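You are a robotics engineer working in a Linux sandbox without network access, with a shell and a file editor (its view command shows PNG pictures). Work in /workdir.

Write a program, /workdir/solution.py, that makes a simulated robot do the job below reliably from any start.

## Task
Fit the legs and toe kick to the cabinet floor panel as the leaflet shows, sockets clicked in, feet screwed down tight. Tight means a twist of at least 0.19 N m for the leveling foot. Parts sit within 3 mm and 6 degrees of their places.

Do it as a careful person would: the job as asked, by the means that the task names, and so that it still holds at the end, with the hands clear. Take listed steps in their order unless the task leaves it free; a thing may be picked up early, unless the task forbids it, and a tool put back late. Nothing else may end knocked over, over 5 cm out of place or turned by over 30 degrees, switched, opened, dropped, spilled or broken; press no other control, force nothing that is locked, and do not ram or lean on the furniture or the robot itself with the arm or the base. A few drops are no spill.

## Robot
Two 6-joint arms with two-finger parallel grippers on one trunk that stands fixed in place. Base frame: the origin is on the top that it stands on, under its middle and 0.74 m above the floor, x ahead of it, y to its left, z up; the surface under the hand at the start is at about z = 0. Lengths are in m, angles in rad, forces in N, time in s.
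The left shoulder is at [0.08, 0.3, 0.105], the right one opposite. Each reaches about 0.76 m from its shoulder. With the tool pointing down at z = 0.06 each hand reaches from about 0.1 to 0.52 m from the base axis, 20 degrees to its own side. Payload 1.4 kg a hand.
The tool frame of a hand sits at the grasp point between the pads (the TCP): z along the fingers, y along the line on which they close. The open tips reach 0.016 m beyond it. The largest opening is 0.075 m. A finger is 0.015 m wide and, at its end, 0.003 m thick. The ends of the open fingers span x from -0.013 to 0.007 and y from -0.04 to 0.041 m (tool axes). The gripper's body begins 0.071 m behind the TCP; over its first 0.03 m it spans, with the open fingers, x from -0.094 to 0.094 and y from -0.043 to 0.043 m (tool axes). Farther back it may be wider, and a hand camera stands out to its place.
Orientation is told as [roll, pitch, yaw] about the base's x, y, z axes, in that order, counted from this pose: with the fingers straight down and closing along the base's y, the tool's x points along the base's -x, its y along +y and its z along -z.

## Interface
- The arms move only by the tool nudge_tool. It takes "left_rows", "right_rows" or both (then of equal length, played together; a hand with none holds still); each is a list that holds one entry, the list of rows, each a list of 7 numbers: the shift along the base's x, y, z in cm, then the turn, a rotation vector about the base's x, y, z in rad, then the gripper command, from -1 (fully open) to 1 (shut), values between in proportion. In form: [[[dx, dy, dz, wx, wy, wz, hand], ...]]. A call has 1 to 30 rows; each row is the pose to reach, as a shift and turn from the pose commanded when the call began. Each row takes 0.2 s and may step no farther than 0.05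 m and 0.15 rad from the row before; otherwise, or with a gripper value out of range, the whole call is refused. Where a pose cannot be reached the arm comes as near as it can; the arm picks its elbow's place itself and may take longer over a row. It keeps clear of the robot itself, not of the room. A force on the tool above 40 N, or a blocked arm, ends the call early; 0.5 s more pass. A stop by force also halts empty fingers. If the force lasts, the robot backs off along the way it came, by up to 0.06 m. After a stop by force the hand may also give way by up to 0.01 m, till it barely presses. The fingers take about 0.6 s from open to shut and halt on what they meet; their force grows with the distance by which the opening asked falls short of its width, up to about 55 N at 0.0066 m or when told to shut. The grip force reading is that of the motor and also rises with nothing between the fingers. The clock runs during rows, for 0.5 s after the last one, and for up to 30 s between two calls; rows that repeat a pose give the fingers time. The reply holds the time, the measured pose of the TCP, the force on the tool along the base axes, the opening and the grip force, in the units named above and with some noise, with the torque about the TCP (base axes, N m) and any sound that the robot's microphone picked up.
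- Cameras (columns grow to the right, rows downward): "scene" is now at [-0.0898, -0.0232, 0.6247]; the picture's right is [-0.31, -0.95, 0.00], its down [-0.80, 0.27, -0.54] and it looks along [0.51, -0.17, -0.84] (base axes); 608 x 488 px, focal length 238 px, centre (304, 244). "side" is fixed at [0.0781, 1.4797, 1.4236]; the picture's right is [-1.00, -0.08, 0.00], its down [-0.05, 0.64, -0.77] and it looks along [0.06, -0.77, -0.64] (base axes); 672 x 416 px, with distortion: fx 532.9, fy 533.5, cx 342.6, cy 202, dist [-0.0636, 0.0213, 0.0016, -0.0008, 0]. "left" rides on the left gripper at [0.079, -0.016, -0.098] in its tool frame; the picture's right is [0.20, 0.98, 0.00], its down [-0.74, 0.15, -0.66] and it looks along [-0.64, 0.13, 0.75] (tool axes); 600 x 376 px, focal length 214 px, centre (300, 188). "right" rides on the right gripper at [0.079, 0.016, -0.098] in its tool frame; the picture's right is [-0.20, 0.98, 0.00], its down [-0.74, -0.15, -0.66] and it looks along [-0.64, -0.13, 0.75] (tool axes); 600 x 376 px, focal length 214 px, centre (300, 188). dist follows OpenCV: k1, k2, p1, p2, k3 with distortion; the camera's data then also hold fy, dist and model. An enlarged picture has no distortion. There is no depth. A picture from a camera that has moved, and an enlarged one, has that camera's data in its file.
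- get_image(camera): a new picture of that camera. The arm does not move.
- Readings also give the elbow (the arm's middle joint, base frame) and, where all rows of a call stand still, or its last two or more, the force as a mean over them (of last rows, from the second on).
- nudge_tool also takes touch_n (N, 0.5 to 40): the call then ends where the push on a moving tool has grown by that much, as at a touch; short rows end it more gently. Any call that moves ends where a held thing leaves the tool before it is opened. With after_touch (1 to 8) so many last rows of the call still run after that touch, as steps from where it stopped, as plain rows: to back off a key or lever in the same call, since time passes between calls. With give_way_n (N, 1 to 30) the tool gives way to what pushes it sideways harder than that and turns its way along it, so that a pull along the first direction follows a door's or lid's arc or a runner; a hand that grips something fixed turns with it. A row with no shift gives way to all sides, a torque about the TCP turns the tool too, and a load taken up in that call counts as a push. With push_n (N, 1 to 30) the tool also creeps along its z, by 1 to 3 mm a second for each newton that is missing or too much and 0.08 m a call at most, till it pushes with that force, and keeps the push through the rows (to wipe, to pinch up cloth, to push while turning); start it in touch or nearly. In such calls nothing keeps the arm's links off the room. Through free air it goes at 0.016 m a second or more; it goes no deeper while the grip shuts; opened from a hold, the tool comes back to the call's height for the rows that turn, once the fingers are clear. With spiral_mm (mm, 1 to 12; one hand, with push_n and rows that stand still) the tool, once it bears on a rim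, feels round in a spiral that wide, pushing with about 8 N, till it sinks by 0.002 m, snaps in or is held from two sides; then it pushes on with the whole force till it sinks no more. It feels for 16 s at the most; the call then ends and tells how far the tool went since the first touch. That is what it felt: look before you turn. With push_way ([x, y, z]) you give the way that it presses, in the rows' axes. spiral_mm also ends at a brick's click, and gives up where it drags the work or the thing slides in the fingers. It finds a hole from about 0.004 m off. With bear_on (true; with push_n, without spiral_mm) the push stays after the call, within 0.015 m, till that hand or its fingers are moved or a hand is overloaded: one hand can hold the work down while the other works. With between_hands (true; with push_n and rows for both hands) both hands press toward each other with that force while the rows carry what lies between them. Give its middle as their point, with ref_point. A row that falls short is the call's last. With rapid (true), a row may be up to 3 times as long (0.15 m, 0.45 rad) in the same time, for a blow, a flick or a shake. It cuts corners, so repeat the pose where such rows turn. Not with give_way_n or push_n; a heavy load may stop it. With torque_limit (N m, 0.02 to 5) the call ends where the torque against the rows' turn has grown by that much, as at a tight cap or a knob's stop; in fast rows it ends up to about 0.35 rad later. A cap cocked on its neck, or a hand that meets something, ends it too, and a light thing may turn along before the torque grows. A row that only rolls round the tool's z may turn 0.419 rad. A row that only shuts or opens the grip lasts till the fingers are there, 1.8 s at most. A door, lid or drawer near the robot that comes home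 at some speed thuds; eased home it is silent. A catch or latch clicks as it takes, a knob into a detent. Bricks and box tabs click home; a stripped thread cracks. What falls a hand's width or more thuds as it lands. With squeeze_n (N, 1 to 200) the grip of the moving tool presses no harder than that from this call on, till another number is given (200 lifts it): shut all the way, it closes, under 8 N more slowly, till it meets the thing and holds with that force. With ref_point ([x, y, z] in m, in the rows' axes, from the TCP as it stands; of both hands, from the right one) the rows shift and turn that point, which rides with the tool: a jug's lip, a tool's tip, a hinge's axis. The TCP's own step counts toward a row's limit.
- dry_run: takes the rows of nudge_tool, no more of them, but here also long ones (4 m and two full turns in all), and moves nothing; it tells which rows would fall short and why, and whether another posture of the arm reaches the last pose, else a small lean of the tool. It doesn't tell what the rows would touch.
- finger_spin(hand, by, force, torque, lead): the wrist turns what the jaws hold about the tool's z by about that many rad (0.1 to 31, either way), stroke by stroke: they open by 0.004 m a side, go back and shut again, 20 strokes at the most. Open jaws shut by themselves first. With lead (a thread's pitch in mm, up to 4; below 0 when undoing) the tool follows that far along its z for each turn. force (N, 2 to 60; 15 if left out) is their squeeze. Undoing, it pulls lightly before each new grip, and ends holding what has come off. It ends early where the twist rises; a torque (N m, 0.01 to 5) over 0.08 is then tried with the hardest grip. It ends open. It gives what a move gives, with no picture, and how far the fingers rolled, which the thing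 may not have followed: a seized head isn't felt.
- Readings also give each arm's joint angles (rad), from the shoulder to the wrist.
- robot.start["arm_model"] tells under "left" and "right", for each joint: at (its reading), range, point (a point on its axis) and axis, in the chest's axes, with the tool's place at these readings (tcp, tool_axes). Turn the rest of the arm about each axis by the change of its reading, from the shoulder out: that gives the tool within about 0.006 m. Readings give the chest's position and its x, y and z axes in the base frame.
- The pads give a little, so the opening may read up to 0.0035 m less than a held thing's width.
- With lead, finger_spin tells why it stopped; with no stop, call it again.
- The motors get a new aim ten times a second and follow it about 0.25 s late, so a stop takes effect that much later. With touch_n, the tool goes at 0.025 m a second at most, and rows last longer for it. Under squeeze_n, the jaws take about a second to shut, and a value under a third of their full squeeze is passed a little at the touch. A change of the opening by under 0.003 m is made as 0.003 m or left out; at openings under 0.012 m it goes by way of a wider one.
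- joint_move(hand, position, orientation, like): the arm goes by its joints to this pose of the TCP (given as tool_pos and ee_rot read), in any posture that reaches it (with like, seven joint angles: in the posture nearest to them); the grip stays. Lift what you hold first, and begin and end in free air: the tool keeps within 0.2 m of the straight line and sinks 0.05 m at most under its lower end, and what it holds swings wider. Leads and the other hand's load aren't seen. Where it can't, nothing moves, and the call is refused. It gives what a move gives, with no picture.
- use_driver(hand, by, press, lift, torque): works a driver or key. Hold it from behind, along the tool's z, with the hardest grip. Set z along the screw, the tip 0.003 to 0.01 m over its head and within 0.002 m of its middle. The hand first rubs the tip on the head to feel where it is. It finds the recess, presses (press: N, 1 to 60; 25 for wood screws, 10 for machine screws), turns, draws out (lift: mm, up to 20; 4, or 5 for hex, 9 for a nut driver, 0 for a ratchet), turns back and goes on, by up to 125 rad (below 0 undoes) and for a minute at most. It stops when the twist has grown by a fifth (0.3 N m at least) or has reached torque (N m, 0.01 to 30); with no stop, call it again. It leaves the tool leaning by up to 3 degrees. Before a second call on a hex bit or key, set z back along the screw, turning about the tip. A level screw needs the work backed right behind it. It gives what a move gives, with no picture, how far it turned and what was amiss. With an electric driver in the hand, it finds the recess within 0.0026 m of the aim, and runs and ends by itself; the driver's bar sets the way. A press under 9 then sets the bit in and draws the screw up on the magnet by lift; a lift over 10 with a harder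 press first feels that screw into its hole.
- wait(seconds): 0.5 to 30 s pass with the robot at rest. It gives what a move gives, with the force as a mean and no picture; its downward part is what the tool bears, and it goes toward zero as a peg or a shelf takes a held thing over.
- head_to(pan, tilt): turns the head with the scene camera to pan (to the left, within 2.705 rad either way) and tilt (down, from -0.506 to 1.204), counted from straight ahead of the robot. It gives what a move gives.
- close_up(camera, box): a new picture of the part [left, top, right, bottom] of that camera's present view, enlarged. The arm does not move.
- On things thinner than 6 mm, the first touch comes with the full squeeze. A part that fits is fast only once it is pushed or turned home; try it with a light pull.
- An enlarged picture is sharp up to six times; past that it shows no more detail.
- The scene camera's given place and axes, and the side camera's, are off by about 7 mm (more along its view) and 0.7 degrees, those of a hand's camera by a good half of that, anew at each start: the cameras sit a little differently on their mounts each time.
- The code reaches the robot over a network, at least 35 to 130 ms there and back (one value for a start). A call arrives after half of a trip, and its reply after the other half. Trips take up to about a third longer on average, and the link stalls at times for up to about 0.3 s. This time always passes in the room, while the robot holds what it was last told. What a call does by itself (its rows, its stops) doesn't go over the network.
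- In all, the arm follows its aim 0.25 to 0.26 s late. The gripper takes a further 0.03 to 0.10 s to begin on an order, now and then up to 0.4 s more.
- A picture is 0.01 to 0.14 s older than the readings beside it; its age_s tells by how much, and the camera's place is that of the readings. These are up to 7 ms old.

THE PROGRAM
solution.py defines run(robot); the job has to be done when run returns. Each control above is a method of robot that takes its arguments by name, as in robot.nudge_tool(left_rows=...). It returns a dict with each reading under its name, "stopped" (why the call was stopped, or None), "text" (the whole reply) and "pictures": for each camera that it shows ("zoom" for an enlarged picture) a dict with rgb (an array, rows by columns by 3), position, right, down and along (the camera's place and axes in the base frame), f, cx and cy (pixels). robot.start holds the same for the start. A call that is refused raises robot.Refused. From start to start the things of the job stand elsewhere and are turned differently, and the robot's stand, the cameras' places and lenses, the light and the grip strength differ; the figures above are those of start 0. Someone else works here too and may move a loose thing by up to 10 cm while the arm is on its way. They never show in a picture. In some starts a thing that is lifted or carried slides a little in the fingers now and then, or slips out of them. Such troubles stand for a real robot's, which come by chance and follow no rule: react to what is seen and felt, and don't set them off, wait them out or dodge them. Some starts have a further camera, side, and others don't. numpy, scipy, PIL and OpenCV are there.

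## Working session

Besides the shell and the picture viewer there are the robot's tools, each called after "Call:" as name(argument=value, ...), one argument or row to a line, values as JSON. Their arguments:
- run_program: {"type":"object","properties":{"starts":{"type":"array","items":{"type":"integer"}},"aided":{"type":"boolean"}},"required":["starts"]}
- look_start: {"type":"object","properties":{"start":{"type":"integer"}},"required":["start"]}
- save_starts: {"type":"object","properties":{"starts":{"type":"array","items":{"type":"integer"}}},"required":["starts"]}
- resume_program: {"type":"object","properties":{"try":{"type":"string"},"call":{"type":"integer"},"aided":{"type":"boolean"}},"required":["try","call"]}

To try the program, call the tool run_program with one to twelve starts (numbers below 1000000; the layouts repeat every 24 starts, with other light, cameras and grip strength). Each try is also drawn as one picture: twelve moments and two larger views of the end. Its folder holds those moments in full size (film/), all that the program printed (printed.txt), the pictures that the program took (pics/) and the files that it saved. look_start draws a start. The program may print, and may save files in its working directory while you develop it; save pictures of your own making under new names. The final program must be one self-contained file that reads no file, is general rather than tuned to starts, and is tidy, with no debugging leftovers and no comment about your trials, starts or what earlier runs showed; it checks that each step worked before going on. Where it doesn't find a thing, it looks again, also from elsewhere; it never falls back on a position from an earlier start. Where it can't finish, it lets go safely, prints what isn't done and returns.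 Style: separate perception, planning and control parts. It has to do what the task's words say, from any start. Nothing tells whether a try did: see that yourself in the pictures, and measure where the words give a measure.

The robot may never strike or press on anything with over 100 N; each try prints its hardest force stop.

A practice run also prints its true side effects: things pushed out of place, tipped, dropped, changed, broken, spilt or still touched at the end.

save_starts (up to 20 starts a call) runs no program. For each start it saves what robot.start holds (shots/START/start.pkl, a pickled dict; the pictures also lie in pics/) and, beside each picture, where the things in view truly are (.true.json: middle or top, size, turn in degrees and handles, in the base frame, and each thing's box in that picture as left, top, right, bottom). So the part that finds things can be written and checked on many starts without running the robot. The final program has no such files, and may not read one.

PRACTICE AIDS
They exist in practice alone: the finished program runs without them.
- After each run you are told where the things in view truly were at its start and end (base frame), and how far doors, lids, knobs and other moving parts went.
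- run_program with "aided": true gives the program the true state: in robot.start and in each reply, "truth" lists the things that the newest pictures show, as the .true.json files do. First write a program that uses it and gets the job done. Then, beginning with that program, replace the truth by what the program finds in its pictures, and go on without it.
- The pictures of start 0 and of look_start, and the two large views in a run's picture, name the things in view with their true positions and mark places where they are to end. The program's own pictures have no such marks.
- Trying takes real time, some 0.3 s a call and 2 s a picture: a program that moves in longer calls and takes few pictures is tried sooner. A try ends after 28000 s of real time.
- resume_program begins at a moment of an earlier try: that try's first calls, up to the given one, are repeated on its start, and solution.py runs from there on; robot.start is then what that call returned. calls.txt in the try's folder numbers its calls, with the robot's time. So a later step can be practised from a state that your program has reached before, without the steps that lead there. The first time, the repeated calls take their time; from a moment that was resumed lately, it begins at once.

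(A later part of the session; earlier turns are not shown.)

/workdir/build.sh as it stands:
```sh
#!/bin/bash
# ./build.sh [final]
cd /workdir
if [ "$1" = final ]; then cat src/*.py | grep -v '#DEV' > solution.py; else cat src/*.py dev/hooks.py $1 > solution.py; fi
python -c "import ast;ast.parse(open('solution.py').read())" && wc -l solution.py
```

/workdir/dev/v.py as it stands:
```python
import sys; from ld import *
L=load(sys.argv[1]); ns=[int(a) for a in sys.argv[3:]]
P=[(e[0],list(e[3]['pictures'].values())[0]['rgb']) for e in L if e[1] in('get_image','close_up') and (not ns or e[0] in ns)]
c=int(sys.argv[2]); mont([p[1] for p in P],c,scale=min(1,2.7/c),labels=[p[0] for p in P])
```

Call:
resume_program(
  try="037_start67",
  call=402,
  aided=true,
)

```text
start 67: the program ran to its end; ended at 1438 s after 451 calls; force stops 0; side effects: none; picture: runs/038_start67/film.png
truly, at the start (base frame, m): leg post middle [0.21, -0.425, 0.057], turned -90.0 degrees; leg post middle [0.28, -0.425, 0.057], turned -90.0 degrees; leg post middle [0.35, -0.425, 0.057], turned -90.0 degrees; leg post middle [0.42, -0.425, 0.057], turned -90.0 degrees; kick board clip middle [0.383, 0.165, 0.015], turned -85.0 degrees; kick board clip middle [0.512, 0.181, 0.015], turned -62.0 degrees; toe kick board middle [0.365, 0.08, 0.042], turned 0.0 degrees; leg socket middle [0.113, 0.142, 0.019], turned -79.0 degrees; leveling foot middle [0.129, -0.51, 0.02], turned -110.0 degrees; leg socket middle [0.159, 0.227, 0.019], turned -53.0 degrees; leveling foot middle [0.17, -0.633, 0.02], turned -88.0 degrees; leg socket middle [0.292, 0.165, 0.019], turned -68.0 degrees; leveling foot middle [0.321, -0.508, 0.02], turned -81.0 degrees; leg socket middle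 [0.256, 0.298, 0.019], turned -45.0 degrees; leveling foot middle [0.245, -0.632, 0.02], turned -96.0 degrees; screw box middle [0.359, -0.89, 0.298], turned -88.0 degrees
truly, at the end (base frame, m): leg post middle [0.225, -0.306, 0.075], turned -35.0 degrees; leg post middle [0.224, -0.035, 0.075], turned -31.0 degrees; leg post middle [0.355, -0.305, 0.075], turned -87.0 degrees; leg post middle [0.355, -0.035, 0.075], turned -28.0 degrees; kick board clip middle [0.369, -0.035, 0.038], turned -90.0 degrees; kick board clip middle [0.37, -0.305, 0.038], turned -91.0 degrees; toe kick board middle [0.4, -0.171, 0.062], turned 90.0 degrees; leg socket middle [0.355, -0.305, 0.027], turned 91.0 degrees; leveling foot middle [0.225, -0.306, 0.124], turned 26.0 degrees; leg socket middle [0.225, -0.306, 0.027], turned -91.0 degrees; leveling foot middle [0.224, -0.035, 0.124], turned -13.0 degrees; leg socket middle [0.224, -0.036, 0.027], turned -90.0 degrees; leveling foot middle [0.355, -0.035, 0.124], turned 33.0 degrees; leg socket middle [0.354, -0.035, 0.027], turned -150.0 degrees; leveling foot middle [0.355, -0.305, 0.124], turned -89.0 degrees; cabinet floor panel middle [0.3, -0.17, 0.009], turned -90.0 degrees
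Setback: the toe kick board is not where it was
[]
```

```bash
cd /workdir; ./build.sh; grep -E "SETBACK|FOUND toe|FITTED toe|lined" runs/038_start67/out.txt | cut -c1-170; rm -rf src_bak_3; cp -r src src_bak_3
```

```text
2460 solution.py
[408 11s] SETBACK the toe kick board is not where it was 
[412 19s]     FOUND toe kick board q 0.78 n 260 s 1.2 d 0.38 [356  74   5] True err [-9.6 -9.1 -0. ] yaw -0.6 tilt 15/16.2
[446 137s]    lined up [-0.15 -0.35 -0.  ]
[456 148s] FITTED toe kick board [-0.22 -0.67 -2.01  1.92 52.9   4.25]
```

Call:
run_program(
  starts=[48,49,50,56,59,68,69,71,75,76,89,91],
  aided=true,
)

```text
start 48: the program ran to its end; ended at 1440 s after 884 calls; force stops 0; side effects: none; picture: runs/039_start48/film.png
truly, at the start (base frame, m): leg post middle [0.21, -0.425, 0.057], turned -90.0 degrees; leg post middle [0.28, -0.425, 0.057], turned -90.0 degrees; leg post middle [0.35, -0.425, 0.057], turned -90.0 degrees; leg post middle [0.42, -0.425, 0.057], turned -90.0 degrees; kick board clip middle [0.378, 0.135, 0.015], turned -83.0 degrees; kick board clip middle [0.415, 0.277, 0.015], turned -80.0 degrees; toe kick board middle [0.365, 0.08, 0.042], turned 0.0 degrees; leg socket middle [0.184, 0.14, 0.019], turned -96.0 degrees; leveling foot middle [0.099, -0.442, 0.02], turned -119.0 degrees; leg socket middle [0.146, 0.218, 0.019], turned -83.0 degrees; leveling foot middle [0.138, -0.596, 0.02], turned -50.0 degrees; leg socket middle [0.268, 0.155, 0.019], turned -68.0 degrees; leveling foot middle [0.275, -0.509, 0.02], turned -80.0 degrees; leg socket middle [0.248, 0.296, 0.019], turned -22.0 degrees; leveling foot middle [0.387, -0.517, 0.02], turned -59.0 degrees; screw box middle [0.358, -0.891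, 0.238], turned -86.0 degrees
truly, at the end (base frame, m): leg post middle [0.225, -0.304, 0.075], turned -91.0 degrees; leg post middle [0.225, -0.035, 0.075], turned -34.0 degrees; leg post middle [0.356, -0.304, 0.075], turned -87.0 degrees; leg post middle [0.355, -0.034, 0.075], turned -26.0 degrees; kick board clip middle [0.37, -0.304, 0.038], turned -90.0 degrees; kick board clip middle [0.37, -0.034, 0.038], turned -90.0 degrees; toe kick board middle [0.401, -0.169, 0.062], turned 90.0 degrees; leg socket middle [0.355, -0.304, 0.027], turned 149.0 degrees; leveling foot middle [0.225, -0.304, 0.124], turned -99.0 degrees; leg socket middle [0.225, -0.304, 0.027], turned -151.0 degrees; leveling foot middle [0.356, -0.304, 0.124], turned 69.0 degrees; leg socket middle [0.225, -0.035, 0.027], turned -91.0 degrees; leveling foot middle [0.356, -0.034, 0.124], turned 28.0 degrees; leg socket middle [0.355, -0.034, 0.027], turned -150.0 degrees; leveling foot middle [0.225, -0.035, 0.124], turned 53.0 degrees; cabinet floor panel middle [0.3, -0.17, 0.009], turned -90.0 degrees
All parts are fitted and the feet are tight.

start 49: the program ran to its end; ended at 1520 s after 874 calls; force stops 0; side effects: none; picture: runs/039_start49/film.png
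truly, at the start (base frame, m): leg post middle [0.21, -0.425, 0.057], turned -90.0 degrees; leg post middle [0.28, -0.425, 0.057], turned -90.0 degrees; leg post middle [0.35, -0.425, 0.057], turned -90.0 degrees; leg post middle [0.42, -0.425, 0.057], turned -90.0 degrees; kick board clip middle [0.399, 0.171, 0.015], turned -74.0 degrees; kick board clip middle [0.392, 0.279, 0.015], turned -89.0 degrees; toe kick board middle [0.365, 0.08, 0.042], turned 0.0 degrees; leg socket middle [0.149, 0.159, 0.019], turned -90.0 degrees; leveling foot middle [0.113, -0.508, 0.02], turned -76.0 degrees; leg socket middle [0.195, 0.249, 0.019], turned -96.0 degrees; leveling foot middle [0.109, -0.594, 0.02], turned -56.0 degrees; leg socket middle [0.285, 0.158, 0.019], turned -79.0 degrees; leveling foot middle [0.378, -0.549, 0.02], turned -77.0 degrees; leg socket middle [0.289, 0.273, 0.019], turned -31.0 degrees; leveling foot middle [0.264, -0.51, 0.02], turned -72.0 degrees; screw box middle [0.358, -0.891, 0.238], turned -86.0 degrees
truly, at the end (base frame, m): leg post middle [0.225, -0.305, 0.075], turned -29.0 degrees; leg post middle [0.225, -0.035, 0.075], turned -33.0 degrees; leg post middle [0.355, -0.035, 0.075], turned -28.0 degrees; leg post middle [0.356, -0.305, 0.075], turned -87.0 degrees; kick board clip middle [0.37, -0.305, 0.038], turned -90.0 degrees; kick board clip middle [0.37, -0.035, 0.038], turned -90.0 degrees; toe kick board middle [0.4, -0.169, 0.062], turned 90.0 degrees; leg socket middle [0.225, -0.305, 0.027], turned -150.0 degrees; leveling foot middle [0.225, -0.305, 0.124], turned 57.0 degrees; leg socket middle [0.225, -0.035, 0.027], turned 149.0 degrees; leveling foot middle [0.225, -0.035, 0.124], turned 42.0 degrees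; leg socket middle [0.355, -0.305, 0.027], turned 150.0 degrees; leveling foot middle [0.355, -0.035, 0.124], turned 36.0 degrees; leg socket middle [0.355, -0.035, 0.027], turned -92.0 degrees; leveling foot middle [0.356, -0.305, 0.124], turned 36.0 degrees; cabinet floor panel middle [0.3, -0.17, 0.009], turned -90.0 degrees
Setback: the toe kick board doesn't sit in its place
All parts are fitted and the feet are tight.

start 50: the program ran to its end; ended at 1402 s after 931 calls; force stops 0; side effects: none; picture: runs/039_start50/film.png
truly, at the start (base frame, m): leg post middle [0.16, -0.475, 0.057], turned -90.0 degrees; leg post middle [0.23, -0.475, 0.057], turned -90.0 degrees; leg post middle [0.3, -0.475, 0.057], turned -90.0 degrees; leg post middle [0.37, -0.475, 0.057], turned -90.0 degrees; kick board clip middle [0.434, 0.118, 0.015], turned -74.0 degrees; kick board clip middle [0.231, 0.242, 0.015], turned -77.0 degrees; toe kick board middle [0.315, 0.03, 0.042], turned 0.0 degrees; leg socket middle [0.113, 0.096, 0.019], turned -97.0 degrees; leveling foot middle [0.045, -0.485, 0.02], turned -121.0 degrees; leg socket middle [0.022, 0.151, 0.019], turned -116.0 degrees; leveling foot middle [0.152, -0.672, 0.02], turned -84.0 degrees; leg socket middle [0.225, 0.104, 0.019], turned -74.0 degrees; leveling foot middle [0.363, -0.554, 0.02], turned -78.0 degrees; leg socket middle [0.134, 0.194, 0.019], turned -41.0 degrees; leveling foot middle [0.195, -0.59, 0.02], turned -73.0 degrees; cabinet base leaflet middle [0.557, -0.327, 0.133], turned -92.0 degrees
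truly, at the end (base frame, m): leg post middle [0.176, -0.355, 0.075], turned -92.0 degrees; leg post middle [0.175, -0.085, 0.075], turned 28.0 degrees; leg post middle [0.305, -0.085, 0.075], turned -26.0 degrees; leg post middle [0.306, -0.355, 0.075], turned -88.0 degrees; kick board clip middle [0.32, -0.084, 0.038], turned -90.0 degrees; kick board clip middle [0.32, -0.355, 0.038], turned -90.0 degrees; toe kick board middle [0.351, -0.219, 0.062], turned 90.0 degrees; leg socket middle [0.305, -0.085, 0.027], turned -150.0 degrees; leveling foot middle [0.175, -0.085, 0.124], turned -19.0 degrees; leg socket middle [0.175, -0.355, 0.027], turned 90.0 degrees; leveling foot middle [0.176, -0.355, 0.124], turned 19.0 degrees; leg socket middle [0.305, -0.355, 0.027], turned 148.0 degrees; leveling foot middle [0.306, -0.355, 0.124], turned 25.0 degrees; leg socket middle [0.175, -0.085, 0.027], turned -90.0 degrees; leveling foot middle [0.305, -0.085, 0.124], turned 31.0 degrees; cabinet floor panel middle [0.25, -0.22, 0.009], turned -90.0 degrees
Setback: the leg socket is not where it was
All parts are fitted and the feet are tight.

start 56: the program ran to its end; ended at 1343 s after 835 calls; force stops 0; side effects: none; picture: runs/039_start56/film.png
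truly, at the start (base frame, m): leg post middle [0.21, -0.425, 0.057], turned -90.0 degrees; leg post middle [0.28, -0.425, 0.057], turned -90.0 degrees; leg post middle [0.35, -0.425, 0.057], turned -90.0 degrees; leg post middle [0.42, -0.425, 0.057], turned -90.0 degrees; kick board clip middle [0.477, 0.172, 0.015], turned -71.0 degrees; kick board clip middle [0.414, 0.269, 0.015], turned -85.0 degrees; toe kick board middle [0.365, 0.08, 0.042], turned 0.0 degrees; leg socket middle [0.096, 0.077, 0.019], turned -124.0 degrees; leveling foot middle [0.098, -0.506, 0.02], turned -97.0 degrees; leg socket middle [0.177, 0.17, 0.019], turned -74.0 degrees; leveling foot middle [0.125, -0.611, 0.02], turned -70.0 degrees; leg socket middle [0.292, 0.165, 0.019], turned -68.0 degrees; leveling foot middle [0.335, -0.507, 0.02], turned -70.0 degrees; leg socket middle [0.191, 0.287, 0.019], turned -68.0 degrees; leveling foot middle [0.392, -0.634, 0.02], turned -50.0 degrees; screw box middle [0.358, -0.891, 0.238], turned -86.0 degrees
truly, at the end (base frame, m): leg post middle [0.225, -0.305, 0.075], turned -33.0 degrees; leg post middle [0.225, -0.035, 0.075], turned 28.0 degrees; leg post middle [0.355, -0.305, 0.075], turned -86.0 degrees; leg post middle [0.355, -0.035, 0.075], turned -27.0 degrees; kick board clip middle [0.37, -0.305, 0.038], turned -90.0 degrees; kick board clip middle [0.369, -0.035, 0.038], turned -90.0 degrees; toe kick board middle [0.4, -0.17, 0.062], turned 90.0 degrees; leg socket middle [0.355, -0.305, 0.027], turned -30.0 degrees; leveling foot middle [0.224, -0.306, 0.124], turned 54.0 degrees; leg socket middle [0.355, -0.035, 0.027], turned -150.0 degrees; leveling foot middle [0.225, -0.035, 0.124], turned 3.0 degrees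; leg socket middle [0.225, -0.035, 0.027], turned -89.0 degrees; leveling foot middle [0.355, -0.035, 0.124], turned 49.0 degrees; leg socket middle [0.225, -0.305, 0.027], turned 30.0 degrees; leveling foot middle [0.355, -0.305, 0.124], turned -26.0 degrees; cabinet floor panel middle [0.3, -0.17, 0.009], turned -90.0 degrees
All parts are fitted and the feet are tight.

start 59: the program ran to its end; ended at 1377 s after 820 calls; force stops 0; side effects: none; picture: runs/039_start59/film.png
truly, at the start (base frame, m): leg post middle [0.21, -0.225, 0.057], turned -90.0 degrees; leg post middle [0.28, -0.225, 0.057], turned -90.0 degrees; leg post middle [0.35, -0.225, 0.057], turned -90.0 degrees; leg post middle [0.42, -0.225, 0.057], turned -90.0 degrees; kick board clip middle [0.356, 0.35, 0.015], turned -95.0 degrees; kick board clip middle [0.39, 0.475, 0.015], turned -87.0 degrees; toe kick board middle [0.365, 0.28, 0.042], turned 0.0 degrees; leg socket middle [0.183, 0.339, 0.019], turned -100.0 degrees; leveling foot middle [0.13, -0.222, 0.02], turned -91.0 degrees; leg socket middle [0.196, 0.488, 0.019], turned -44.0 degrees; leveling foot middle [0.206, -0.321, 0.02], turned -100.0 degrees; leg socket middle [0.27, 0.369, 0.019], turned -83.0 degrees; leveling foot middle [0.412, -0.33, 0.02], turned -113.0 degrees; leg socket middle [0.294, 0.469, 0.019], turned -59.0 degrees; cabinet floor panel middle [0.3, 0.03, 0.009], turned -90.0 degrees; cabinet base leaflet middle [0.595, -0.024, 0.133], turned -92.0 degrees
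truly, at the end (base frame, m): leg post middle [0.356, 0.165, 0.075], turned -28.0 degrees; leg post middle [0.225, -0.105, 0.075], turned -33.0 degrees; leg post middle [0.354, -0.105, 0.075], turned -90.0 degrees; leg post middle [0.225, 0.165, 0.075], turned 27.0 degrees; kick board clip middle [0.369, -0.105, 0.038], turned -90.0 degrees; kick board clip middle [0.37, 0.165, 0.038], turned -90.0 degrees; toe kick board middle [0.4, 0.03, 0.062], turned -90.0 degrees; leg socket middle [0.225, 0.165, 0.027], turned 149.0 degrees; leveling foot middle [0.225, -0.105, 0.124], turned -167.0 degrees; leg socket middle [0.355, 0.165, 0.027], turned -90.0 degrees; leveling foot middle [0.225, 0.166, 0.124], turned 26.0 degrees; leg socket middle [0.355, -0.105, 0.027], turned -150.0 degrees; leveling foot middle [0.356, 0.165, 0.124], turned 6.0 degrees; leg socket middle [0.225, -0.105, 0.027], turned -150.0 degrees; leveling foot middle [0.355, -0.105, 0.124], turned -51.0 degrees; screw box middle [0.358, -0.691, 0.238], turned -86.0 degrees
Setback: the leg socket is not where it was
Setback: no hand can do this with the leveling foot
Setback: no hand can do this with the leveling foot
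All parts are fitted and the feet are tight.

start 68: the program ran to its end; ended at 1408 s after 878 calls; force stops 0; side effects: none; picture: runs/039_start68/film.png
truly, at the start (base frame, m): leg post middle [0.16, -0.475, 0.057], turned -90.0 degrees; leg post middle [0.23, -0.475, 0.057], turned -90.0 degrees; leg post middle [0.3, -0.475, 0.057], turned -90.0 degrees; leg post middle [0.37, -0.475, 0.057], turned -90.0 degrees; kick board clip middle [0.37, 0.11, 0.015], turned -72.0 degrees; kick board clip middle [0.4, 0.235, 0.015], turned -104.0 degrees; toe kick board middle [0.315, 0.03, 0.042], turned 0.0 degrees; leg socket middle [0.032, 0.094, 0.019], turned -111.0 degrees; leveling foot middle [0.125, -0.563, 0.02], turned -98.0 degrees; leg socket middle [0.15, 0.24, 0.019], turned -77.0 degrees; leveling foot middle [0.041, -0.634, 0.02], turned -103.0 degrees; leg socket middle [0.236, 0.106, 0.019], turned -74.0 degrees; leveling foot middle [0.348, -0.583, 0.02], turned -77.0 degrees; leg socket middle [0.147, 0.126, 0.019], turned -48.0 degrees; leveling foot middle [0.233, -0.651, 0.02], turned -33.0 degrees; cabinet base leaflet middle [0.57, -0.233, 0.133], turned -92.0 degrees
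truly, at the end (base frame, m): leg post middle [0.174, -0.355, 0.075], turned -31.0 degrees; leg post middle [0.175, -0.085, 0.075], turned 29.0 degrees; leg post middle [0.305, -0.085, 0.075], turned -29.0 degrees; leg post middle [0.304, -0.355, 0.075], turned -34.0 degrees; kick board clip middle [0.319, -0.355, 0.038], turned -90.0 degrees; kick board clip middle [0.319, -0.085, 0.038], turned -90.0 degrees; toe kick board middle [0.35, -0.222, 0.062], turned 90.0 degrees; leg socket middle [0.174, -0.355, 0.027], turned 28.0 degrees; leveling foot middle [0.305, -0.085, 0.124], turned 37.0 degrees; leg socket middle [0.174, -0.085, 0.027], turned -91.0 degrees; leveling foot middle [0.174, -0.355, 0.124], turned 35.0 degrees; leg socket middle [0.304, -0.355, 0.027], turned -150.0 degrees; leveling foot middle [0.305, -0.355, 0.124], turned -96.0 degrees; leg socket middle [0.304, -0.085, 0.027], turned -91.0 degrees; leveling foot middle [0.175, -0.085, 0.124], turned 109.0 degrees; cabinet floor panel middle [0.249, -0.22, 0.009], turned -90.0 degrees
Setback: the leg socket is not where it was
All parts are fitted and the feet are tight.

start 69: the program ran to its end; ended at 1349 s after 806 calls; force stops 0; side effects: none; picture: runs/039_start69/film.png
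truly, at the start (base frame, m): leg post middle [0.21, -0.425, 0.057], turned -90.0 degrees; leg post middle [0.28, -0.425, 0.057], turned -90.0 degrees; leg post middle [0.35, -0.425, 0.057], turned -90.0 degrees; leg post middle [0.42, -0.425, 0.057], turned -90.0 degrees; kick board clip middle [0.385, 0.166, 0.015], turned -123.0 degrees; kick board clip middle [0.386, 0.273, 0.015], turned -110.0 degrees; toe kick board middle [0.365, 0.08, 0.042], turned 0.0 degrees; leg socket middle [0.124, 0.049, 0.019], turned -74.0 degrees; leveling foot middle [0.121, -0.454, 0.02], turned -79.0 degrees; leg socket middle [0.174, 0.184, 0.019], turned -100.0 degrees; leveling foot middle [0.098, -0.595, 0.02], turned -83.0 degrees; leg socket middle [0.288, 0.16, 0.019], turned -79.0 degrees; leveling foot middle [0.389, -0.535, 0.02], turned -53.0 degrees; leg socket middle [0.289, 0.272, 0.019], turned -29.0 degrees; leveling foot middle [0.223, -0.539, 0.02], turned -43.0 degrees; screw box middle [0.358, -0.891, 0.238], turned -86.0 degrees
truly, at the end (base frame, m): leg post middle [0.225, -0.304, 0.075], turned -90.0 degrees; leg post middle [0.225, -0.034, 0.075], turned -31.0 degrees; leg post middle [0.355, -0.305, 0.075], turned -86.0 degrees; leg post middle [0.356, -0.035, 0.075], turned -27.0 degrees; kick board clip middle [0.37, -0.305, 0.038], turned -90.0 degrees; kick board clip middle [0.37, -0.035, 0.038], turned -90.0 degrees; toe kick board middle [0.401, -0.169, 0.062], turned 90.0 degrees; leg socket middle [0.355, -0.305, 0.027], turned -150.0 degrees; leveling foot middle [0.225, -0.304, 0.124], turned -57.0 degrees; leg socket middle [0.225, -0.035, 0.027], turned -91.0 degrees; leveling foot middle [0.225, -0.034, 0.124], turned -12.0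 degrees; leg socket middle [0.225, -0.305, 0.027], turned 150.0 degrees; leveling foot middle [0.356, -0.035, 0.124], turned 84.0 degrees; leg socket middle [0.355, -0.035, 0.027], turned -91.0 degrees; leveling foot middle [0.356, -0.305, 0.124], turned -48.0 degrees; cabinet floor panel middle [0.3, -0.17, 0.009], turned -90.0 degrees
Setback: the leg socket is not where it was
All parts are fitted and the feet are tight.

start 71: the program ran to its end; ended at 1524 s after 894 calls; force stops 0; side effects: none; picture: runs/039_start71/film.png
truly, at the start (base frame, m): leg post middle [0.21, -0.425, 0.057], turned -90.0 degrees; leg post middle [0.28, -0.425, 0.057], turned -90.0 degrees; leg post middle [0.35, -0.425, 0.057], turned -90.0 degrees; leg post middle [0.42, -0.425, 0.057], turned -90.0 degrees; kick board clip middle [0.483, 0.17, 0.015], turned -86.0 degrees; kick board clip middle [0.516, 0.259, 0.015], turned -86.0 degrees; toe kick board middle [0.365, 0.08, 0.042], turned 0.0 degrees; leg socket middle [0.19, 0.174, 0.019], turned -99.0 degrees; leveling foot middle [0.084, -0.509, 0.02], turned -65.0 degrees; leg socket middle [0.088, 0.123, 0.019], turned -64.0 degrees; leveling foot middle [0.146, -0.627, 0.02], turned -45.0 degrees; leg socket middle [0.293, 0.159, 0.019], turned -74.0 degrees; leveling foot middle [0.248, -0.512, 0.02], turned -76.0 degrees; leg socket middle [0.271, 0.275, 0.019], turned -89.0 degrees; leveling foot middle [0.352, -0.536, 0.02], turned -41.0 degrees; screw box middle [0.358, -0.891, 0.238], turned -86.0 degrees
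truly, at the end (base frame, m): leg post middle [0.224, -0.305, 0.075], turned -95.0 degrees; leg post middle [0.225, -0.035, 0.075], turned 27.0 degrees; leg post middle [0.354, -0.305, 0.075], turned -87.0 degrees; leg post middle [0.355, -0.035, 0.075], turned -27.0 degrees; kick board clip middle [0.37, -0.035, 0.038], turned -90.0 degrees; kick board clip middle [0.369, -0.305, 0.038], turned -90.0 degrees; toe kick board middle [0.4, -0.171, 0.062], turned 90.0 degrees; leg socket middle [0.354, -0.305, 0.027], turned 149.0 degrees; leveling foot middle [0.224, -0.305, 0.124], turned 80.0 degrees; leg socket middle [0.224, -0.305, 0.027], turned 89.0 degrees; leveling foot middle [0.225, -0.035, 0.124], turned 24.0 degrees; leg socket middle [0.225, -0.035, 0.027], turned -91.0 degrees; leveling foot middle [0.355, -0.035, 0.124], turned 37.0 degrees; leg socket middle [0.355, -0.035, 0.027], turned -151.0 degrees; leveling foot middle [0.354, -0.305, 0.124], turned -58.0 degrees; cabinet floor panel middle [0.3, -0.17, 0.009], turned -90.0 degrees
Setback: the toe kick board doesn't sit in its place
All parts are fitted and the feet are tight.

start 75: the program ran to its end; ended at 1689 s after 785 calls; force stops 0; side effects: none; picture: runs/039_start75/film.png
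truly, at the start (base frame, m): leg post middle [0.21, -0.425, 0.057], turned -90.0 degrees; leg post middle [0.28, -0.425, 0.057], turned -90.0 degrees; leg post middle [0.35, -0.425, 0.057], turned -90.0 degrees; leg post middle [0.42, -0.425, 0.057], turned -90.0 degrees; kick board clip middle [0.383, 0.155, 0.015], turned -98.0 degrees; kick board clip middle [0.486, 0.231, 0.015], turned -94.0 degrees; toe kick board middle [0.365, 0.08, 0.042], turned 0.0 degrees; leg socket middle [0.122, 0.125, 0.019], turned -91.0 degrees; leveling foot middle [0.106, -0.465, 0.02], turned -71.0 degrees; leg socket middle [0.135, 0.214, 0.019], turned -70.0 degrees; leveling foot middle [0.192, -0.537, 0.02], turned -100.0 degrees; leg socket middle [0.263, 0.159, 0.019], turned -62.0 degrees; leveling foot middle [0.298, -0.516, 0.02], turned -79.0 degrees; leg socket middle [0.291, 0.249, 0.019], turned -32.0 degrees; leveling foot middle [0.29, -0.605, 0.02], turned -83.0 degrees; cabinet floor panel middle [0.3, -0.17, 0.009], turned -90.0 degrees
truly, at the end (base frame, m): leg post middle [0.21, -0.425, 0.057], turned -90.0 degrees; leg post middle [0.28, -0.425, 0.057], turned -90.0 degrees; leg post middle [0.35, -0.425, 0.057], turned -90.0 degrees; leg post middle [0.42, -0.425, 0.057], turned -90.0 degrees; kick board clip middle [0.368, -0.305, 0.037], turned -90.0 degrees; kick board clip middle [0.369, -0.034, 0.037], turned -90.0 degrees; toe kick board middle [0.365, 0.08, 0.042], turned 0.0 degrees; leg socket middle [0.355, -0.305, 0.027], turned -151.0 degrees; leveling foot middle [0.106, -0.465, 0.02], turned -71.0 degrees; leg socket middle [0.224, -0.305, 0.027], turned -91.0 degrees; leveling foot middle [0.192, -0.537, 0.02], turned -100.0 degrees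; leg socket middle [0.225, -0.035, 0.027], turned -151.0 degrees; leveling foot middle [0.298, -0.516, 0.02], turned -79.0 degrees; leg socket middle [0.355, -0.035, 0.027], turned -30.0 degrees; leveling foot middle [0.29, -0.605, 0.02], turned -83.0 degrees; cabinet floor panel middle [0.3, -0.17, 0.009], turned -90.0 degrees
Setback: the panel can't be found
Setback: the leaflet can't be found
Setback: the leaflet can't be found
Setback: the leaflet can't be found
Setback: the leaflet can't be found
Setback: the leg post can't be found
Setback: the leg post can't be found
Setback: the leg post can't be found
Setback: the leg post can't be found
Setback: the leg post can't be found
Setback: the leg post can't be found
Setback: the leg post can't be found
Setback: the leg post can't be found
Setback: the leg post can't be found
Setback: the leg post can't be found
Not fitted: leg post, leg post, leg post, leg post, toe kick board, leveling foot, leveling foot, leveling foot, leveling foot

start 76: the program ran to its end; ended at 1379 s after 812 calls; force stops 0; side effects: none; picture: runs/039_start76/film.png
truly, at the start (base frame, m): leg post middle [0.21, -0.425, 0.057], turned -90.0 degrees; leg post middle [0.28, -0.425, 0.057], turned -90.0 degrees; leg post middle [0.35, -0.425, 0.057], turned -90.0 degrees; leg post middle [0.42, -0.425, 0.057], turned -90.0 degrees; kick board clip middle [0.416, 0.161, 0.015], turned -111.0 degrees; kick board clip middle [0.358, 0.249, 0.015], turned -103.0 degrees; toe kick board middle [0.365, 0.08, 0.042], turned 0.0 degrees; leg socket middle [0.102, 0.151, 0.019], turned -109.0 degrees; leveling foot middle [0.104, -0.498, 0.02], turned -105.0 degrees; leg socket middle [0.196, 0.205, 0.019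], turned -66.0 degrees; leveling foot middle [0.182, -0.575, 0.02], turned -96.0 degrees; leg socket middle [0.292, 0.165, 0.019], turned -68.0 degrees; leveling foot middle [0.379, -0.508, 0.02], turned -69.0 degrees; leg socket middle [0.264, 0.291, 0.019], turned -72.0 degrees; leveling foot middle [0.294, -0.634, 0.02], turned -103.0 degrees; screw box middle [0.358, -0.891, 0.238], turned -86.0 degrees
truly, at the end (base frame, m): leg post middle [0.225, -0.305, 0.075], turned -33.0 degrees; leg post middle [0.225, -0.035, 0.075], turned 28.0 degrees; leg post middle [0.355, -0.305, 0.075], turned -27.0 degrees; leg post middle [0.354, -0.035, 0.075], turned -27.0 degrees; kick board clip middle [0.369, -0.305, 0.038], turned -90.0 degrees; kick board clip middle [0.369, -0.034, 0.038], turned -90.0 degrees; toe kick board middle [0.4, -0.169, 0.062], turned 90.0 degrees; leg socket middle [0.355, -0.305, 0.027], turned 89.0 degrees; leveling foot middle [0.225, -0.305, 0.124], turned 34.0 degrees; leg socket middle [0.225, -0.305, 0.027], turned 30.0 degrees; leveling foot middle [0.225, -0.035, 0.124], turned -49.0 degrees; leg socket middle [0.224, -0.035, 0.027], turned -151.0 degrees; leveling foot middle [0.355, -0.035, 0.124], turned 46.0 degrees; leg socket middle [0.354, -0.035, 0.027], turned -90.0 degrees; leveling foot middle [0.355, -0.305, 0.124], turned -108.0 degrees; cabinet floor panel middle [0.299, -0.17, 0.009], turned -90.0 degrees
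All parts are fitted and the feet are tight.

start 89: the program ran to its end; ended at 1467 s after 862 calls; force stops 0; side effects: none; picture: runs/039_start89/film.png
truly, at the start (base frame, m): leg post middle [0.21, -0.425, 0.057], turned -90.0 degrees; leg post middle [0.28, -0.425, 0.057], turned -90.0 degrees; leg post middle [0.35, -0.425, 0.057], turned -90.0 degrees; leg post middle [0.42, -0.425, 0.057], turned -90.0 degrees; kick board clip middle [0.395, 0.156, 0.015], turned -97.0 degrees; kick board clip middle [0.392, 0.267, 0.015], turned -59.0 degrees; toe kick board middle [0.358, 0.081, 0.042], turned 0.0 degrees; leg socket middle [0.103, 0.127, 0.019], turned -85.0 degrees; leveling foot middle [0.092, -0.483, 0.02], turned -65.0 degrees; leg socket middle [0.159, 0.225, 0.019], turned -58.0 degrees; leveling foot middle [0.205, -0.631, 0.02], turned -114.0 degrees; leg socket middle [0.293, 0.163, 0.019], turned -74.0 degrees; leveling foot middle [0.3, -0.506, 0.02], turned -72.0 degrees; leg socket middle [0.263, 0.275, 0.019], turned -44.0 degrees; leveling foot middle [0.334, -0.632, 0.02], turned -37.0 degrees; screw box middle [0.358, -0.891, 0.238], turned -86.0 degrees
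truly, at the end (base frame, m): leg post middle [0.226, -0.305, 0.075], turned -92.0 degrees; leg post middle [0.224, -0.034, 0.075], turned 29.0 degrees; leg post middle [0.356, -0.305, 0.075], turned -86.0 degrees; leg post middle [0.355, -0.035, 0.075], turned -26.0 degrees; kick board clip middle [0.37, -0.305, 0.038], turned -90.0 degrees; kick board clip middle [0.37, -0.035, 0.038], turned -90.0 degrees; toe kick board middle [0.4, -0.169, 0.062], turned 90.0 degrees; leg socket middle [0.356, -0.305, 0.027], turned -150.0 degrees; leveling foot middle [0.226, -0.305, 0.124], turned 81.0 degrees; leg socket middle [0.226, -0.305, 0.027], turned 90.0 degrees; leveling foot middle [0.224, -0.033, 0.125], turned -47.0 degrees; leg socket middle [0.225, -0.035, 0.027], turned -149.0 degrees; leveling foot middle [0.355, -0.035, 0.124], turned 45.0 degrees; leg socket middle [0.355, -0.035, 0.027], turned -30.0 degrees; leveling foot middle [0.356, -0.305, 0.124], turned -32.0 degrees; cabinet floor panel middle [0.3, -0.17, 0.009], turned -90.0 degrees
Setback: the toe kick board doesn't sit in its place
All parts are fitted and the feet are tight.

start 91: the program ran to its end; ended at 1533 s after 931 calls; force stops 0; side effects: none; picture: runs/039_start91/film.png
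truly, at the start (base frame, m): leg post middle [0.21, -0.425, 0.057], turned -90.0 degrees; leg post middle [0.28, -0.425, 0.057], turned -90.0 degrees; leg post middle [0.35, -0.425, 0.057], turned -90.0 degrees; leg post middle [0.42, -0.425, 0.057], turned -90.0 degrees; kick board clip middle [0.383, 0.165, 0.015], turned -85.0 degrees; kick board clip middle [0.512, 0.181, 0.015], turned -62.0 degrees; toe kick board middle [0.365, 0.08, 0.042], turned 0.0 degrees; leg socket middle [0.113, 0.142, 0.019], turned -79.0 degrees; leveling foot middle [0.129, -0.51, 0.02], turned -110.0 degrees; leg socket middle [0.159, 0.227, 0.019], turned -53.0 degrees; leveling foot middle [0.17, -0.633, 0.02], turned -88.0 degrees; leg socket middle [0.292, 0.165, 0.019], turned -68.0 degrees; leveling foot middle [0.321, -0.508, 0.02], turned -81.0 degrees; leg socket middle [0.256, 0.298, 0.019], turned -45.0 degrees; leveling foot middle [0.245, -0.632, 0.02], turned -96.0 degrees; screw box middle [0.359, -0.89, 0.298], turned -88.0 degrees
truly, at the end (base frame, m): leg post middle [0.224, -0.305, 0.075], turned -33.0 degrees; leg post middle [0.225, -0.035, 0.075], turned 27.0 degrees; leg post middle [0.354, -0.306, 0.075], turned -87.0 degrees; leg post middle [0.355, -0.036, 0.075], turned -26.0 degrees; kick board clip middle [0.37, -0.036, 0.038], turned -90.0 degrees; kick board clip middle [0.369, -0.306, 0.038], turned -90.0 degrees; toe kick board middle [0.4, -0.17, 0.062], turned 90.0 degrees; leg socket middle [0.355, -0.036, 0.027], turned -90.0 degrees; leveling foot middle [0.224, -0.306, 0.124], turned 32.0 degrees; leg socket middle [0.224, -0.306, 0.027], turned -90.0 degrees; leveling foot middle [0.225, -0.035, 0.124], turned -21.0 degrees;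 leg socket middle [0.354, -0.306, 0.027], turned -150.0 degrees; leveling foot middle [0.355, -0.036, 0.124], turned 36.0 degrees; leg socket middle [0.225, -0.036, 0.027], turned -31.0 degrees; leveling foot middle [0.355, -0.306, 0.124], turned -103.0 degrees; cabinet floor panel middle [0.3, -0.171, 0.009], turned -90.0 degrees
Setback: the toe kick board doesn't sit in its place
Setback: the toe kick board doesn't sit in its place
All parts are fitted and the feet are tight.
```

```bash
cd /workdir; grep -E "mount|FOUND|calibrated|SETBACK|MOVED floor|FORGET|floor panel" runs/039_start75/out.txt | cut -c1-165 | awk -F'[][ ]' '$2<100' | head -70; cd dev; python v.py 039_start75 4 $(grep get_image ../runs/039_start75/calls.txt | awk 'NR>14 && NR<=30{print $1}')
```

```text
[0 0s] mount left 0.7560015017491625
[0 0s] mount right 0.7990746237740659
[3 5s] missing ['floor panel', 'toe kick board', 'leaflet', 'leg socket', 'leg socket', 'leg socket', 'leg socket', 'kick board clip', 'kick board clip', 'leg post',
[5 8s] missing ['floor panel', 'toe kick board', 'leaflet', 'leg socket', 'leg socket', 'leg socket', 'leg socket', 'kick board clip', 'kick board clip', 'leg post',
[8 12s] missing ['floor panel', 'toe kick board', 'leaflet', 'leg socket', 'leg socket', 'leg socket', 'leg socket', 'kick board clip', 'kick board clip', 'leg post'
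[11 15s] missing ['floor panel', 'toe kick board', 'leaflet', 'leg socket', 'leg socket', 'leg socket', 'leg socket', 'kick board clip', 'kick board clip', 'leg post
[13 18s] missing ['floor panel', 'toe kick board', 'leaflet', 'leg socket', 'leg socket', 'leg socket', 'leg socket', 'kick board clip', 'kick board clip', 'leg post
[16 24s] missing ['floor panel', 'toe kick board', 'leaflet', 'leg socket', 'leg socket', 'leg socket', 'leg socket', 'kick board clip', 'kick board clip', 'leg post
[19 29s] missing ['floor panel', 'toe kick board', 'leaflet', 'leg socket', 'leg socket', 'leg socket', 'leg socket', 'kick board clip', 'kick board clip', 'leg post
[22 33s] missing ['floor panel', 'toe kick board', 'leaflet', 'leg socket', 'leg socket', 'leg socket', 'leg socket', 'kick board clip', 'kick board clip', 'leg post
[25 38s] missing ['floor panel', 'toe kick board', 'leaflet', 'leg socket', 'leg socket', 'leg socket', 'leg socket', 'kick board clip', 'kick board clip', 'leg post
[28 45s] missing ['floor panel', 'toe kick board', 'leaflet', 'leg socket', 'leg socket', 'leg socket', 'leg socket', 'kick board clip', 'kick board clip', 'leg post
[30 50s] missing ['floor panel', 'toe kick board', 'leaflet', 'leg socket', 'leg socket', 'leg socket', 'leg socket', 'kick board clip', 'kick board clip', 'leg post
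[32 55s] missing ['floor panel', 'toe kick board', 'leaflet', 'leg socket', 'leg socket', 'leg socket', 'leg socket', 'kick board clip', 'kick board clip', 'leg post
[32 55s] calibrated []
[32 55s] SETBACK the panel can't be found 
[34 59s] missing ['floor panel', 'toe kick board', 'leaflet', 'leg socket', 'leg socket', 'leg socket', 'leg socket', 'kick board clip', 'kick board clip', 'leg post
[36 62s] missing ['floor panel', 'toe kick board', 'leaflet', 'leg socket', 'leg socket', 'leg socket', 'leg socket', 'kick board clip', 'kick board clip', 'leg post
[39 69s] missing ['floor panel', 'toe kick board', 'leaflet', 'leg socket', 'leg socket', 'leg socket', 'leg socket', 'kick board clip', 'kick board clip', 'leg post
[42 73s] missing ['floor panel', 'toe kick board', 'leaflet', 'leg socket', 'leg socket', 'leg socket', 'leg socket', 'kick board clip', 'kick board clip', 'leg post
[45 77s] missing ['floor panel', 'toe kick board', 'leaflet', 'leg socket', 'leg socket', 'leg socket', 'leg socket', 'kick board clip', 'kick board clip', 'leg post
[47 80s] missing ['floor panel', 'toe kick board', 'leaflet', 'leg socket', 'leg socket', 'leg socket', 'leg socket', 'kick board clip', 'kick board clip', 'leg post
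[50 85s] missing ['floor panel', 'toe kick board', 'leaflet', 'leg socket', 'leg socket', 'leg socket', 'leg socket', 'kick board clip', 'kick board clip', 'leg post
[52 90s] missing ['floor panel', 'toe kick board', 'leaflet', 'leg socket', 'leg socket', 'leg socket', 'leg socket', 'kick board clip', 'kick board clip', 'leg post
[55 96s] missing ['floor panel', 'toe kick board', 'leaflet', 'leg socket', 'leg socket', 'leg socket', 'leg socket', 'kick board clip', 'kick board clip', 'leg post
[58 102s] missing ['floor panel', 'toe kick board', 'leaflet', 'leg socket', 'leg socket', 'leg socket', 'leg socket', 'kick board clip', 'kick board clip', 'leg pos
[61 109s]     try floor panel q 0.85 n 260 s 14.7 d 0.49 [ 307 -160   -8] None err [ 7.3 10.  -7.8] yaw 2.4 tilt 0/2.6
[61 110s]     try floor panel q 0.37 n 260 s 5.0 d 0.66 [ 535 -162  -39] None err [236.5   7.9 -39.1] yaw 1.1 tilt 0/8.7
[61 110s]     FOUND floor panel q 0.85 n 260 s 14.7 d 0.49 [ 309 -161    0] True err [8.9 9.4 0.2] yaw 1.2 tilt 0/0.1
[63 115s]     track floor panel q 0.80 n 260 s 6.9 d 0.44 [ 310 -166   10] True err [10.1  4.3  9.7] yaw 1.1 tilt 0/1.0
[66 121s]     track floor panel q 0.85 n 260 s 3.3 d 0.33 [ 295 -181  -11] True err [ -4.8 -11.1 -10.5] yaw -2.6 tilt 0/3.9
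[69 126s]     track floor panel q 0.86 n 260 s 1.3 d 0.40 [ 305 -170   -2] True err [ 5.4 -0.3 -1.8] yaw 0.4 tilt 0/0.2
[72 131s]     track floor panel q 0.85 n 260 s 0.8 d 0.34 [ 305 -172    2] True err [ 4.7 -1.5  2.4] yaw 0.4 tilt 0/0.4
[75 138s]     track floor panel q 0.81 n 260 s 2.3 d 0.45 [ 305 -170    0] True err [ 5.4  0.1 -0.3] yaw 0.5 tilt 0/0.3
[78 145s]     track floor panel q 0.83 n 260 s 1.1 d 0.32 [ 308 -167    1] True err [7.6 2.7 0.5] yaw 0.7 tilt 0/0.1
[78 145s] calibrated [True, True, True, True, True, True]
[80 149s]     track floor panel q 0.91 n 208 s 2.9 d 0.29 [ 307 -170    0] True err [7.4 0.3 0.2] yaw 0.5 tilt 0/0.4
[83 161s]     track floor panel q 0.69 n 260 s 7.8 d 0.49 [ 309 -171    1] True err [ 8.7 -0.8  0.8] yaw 0.6 tilt 0/0.2
[83 162s]     FOUND toe kick board q 0.83 n 260 s 0.6 d 0.32 [373  84   4] True err [ 7.6  4.1 -0.1] yaw 0.4 tilt 0/0.2
[83 165s]     FOUND kick board clip q 0.83 n 112 s 0.5 d 0.33 [480 237   0] True err [ 8.1  6.4 -0.1] yaw 4.0 tilt 0/0.0
[83 165s]     FOUND kick board clip q 0.83 n 110 s 0.3 d 0.29 [377 161   0] True err [7.9 5.7 0.4] yaw 8.0 tilt 0/0.2
[83 165s]     FOUND leg socket q 0.78 n 110 s 0.7 d 0.27 [270 162   0] True err [7.1 3.3 0.2] yaw -28.0 tilt 0/0.0
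[83 165s]     FOUND leg socket q 0.74 n 108 s 0.6 d 0.32 [128 128   0] True err [6.2 2.7 0. ] yaw 1.0 tilt 0/0.3
[85 174s]     FOUND leg socket q 0.86 n 110 s 0.0 d 0.35 [140 217   0] True err [ 5.4  3.1 -0. ] yaw -20.0 tilt 0/0.0
[85 174s]     FOUND leg socket q 0.85 n 108 s 6.6 d 0.35 [296 251   0] True err [ 5.4  2.4 -0. ] yaw 2.0 tilt 0/0.0
[88 181s]     track floor panel q 0.85 n 260 s 1.6 d 0.38 [ 307 -170    0] True err [7.3 0.3 0.1] yaw 0.3 tilt 0/0.2
[94 200s]     track floor panel q 0.91 n 211 s 1.4 d 0.28 [ 308 -172    1] True err [ 7.8 -1.9  0.7] yaw 0.2 tilt 0/0.1
[96 207s]     track floor panel q 0.82 n 260 s 0.5 d 0.27 [ 308 -171    0] True err [ 7.8 -1.5  0.1] yaw 0.3 tilt 0/0.2
[98 214s]     track floor panel q 0.80 n 245 s 3.6 d 0.47 [ 309 -173    1] True err [ 8.6 -3.1  0.6] yaw 0.2 tilt 0/0.1
```

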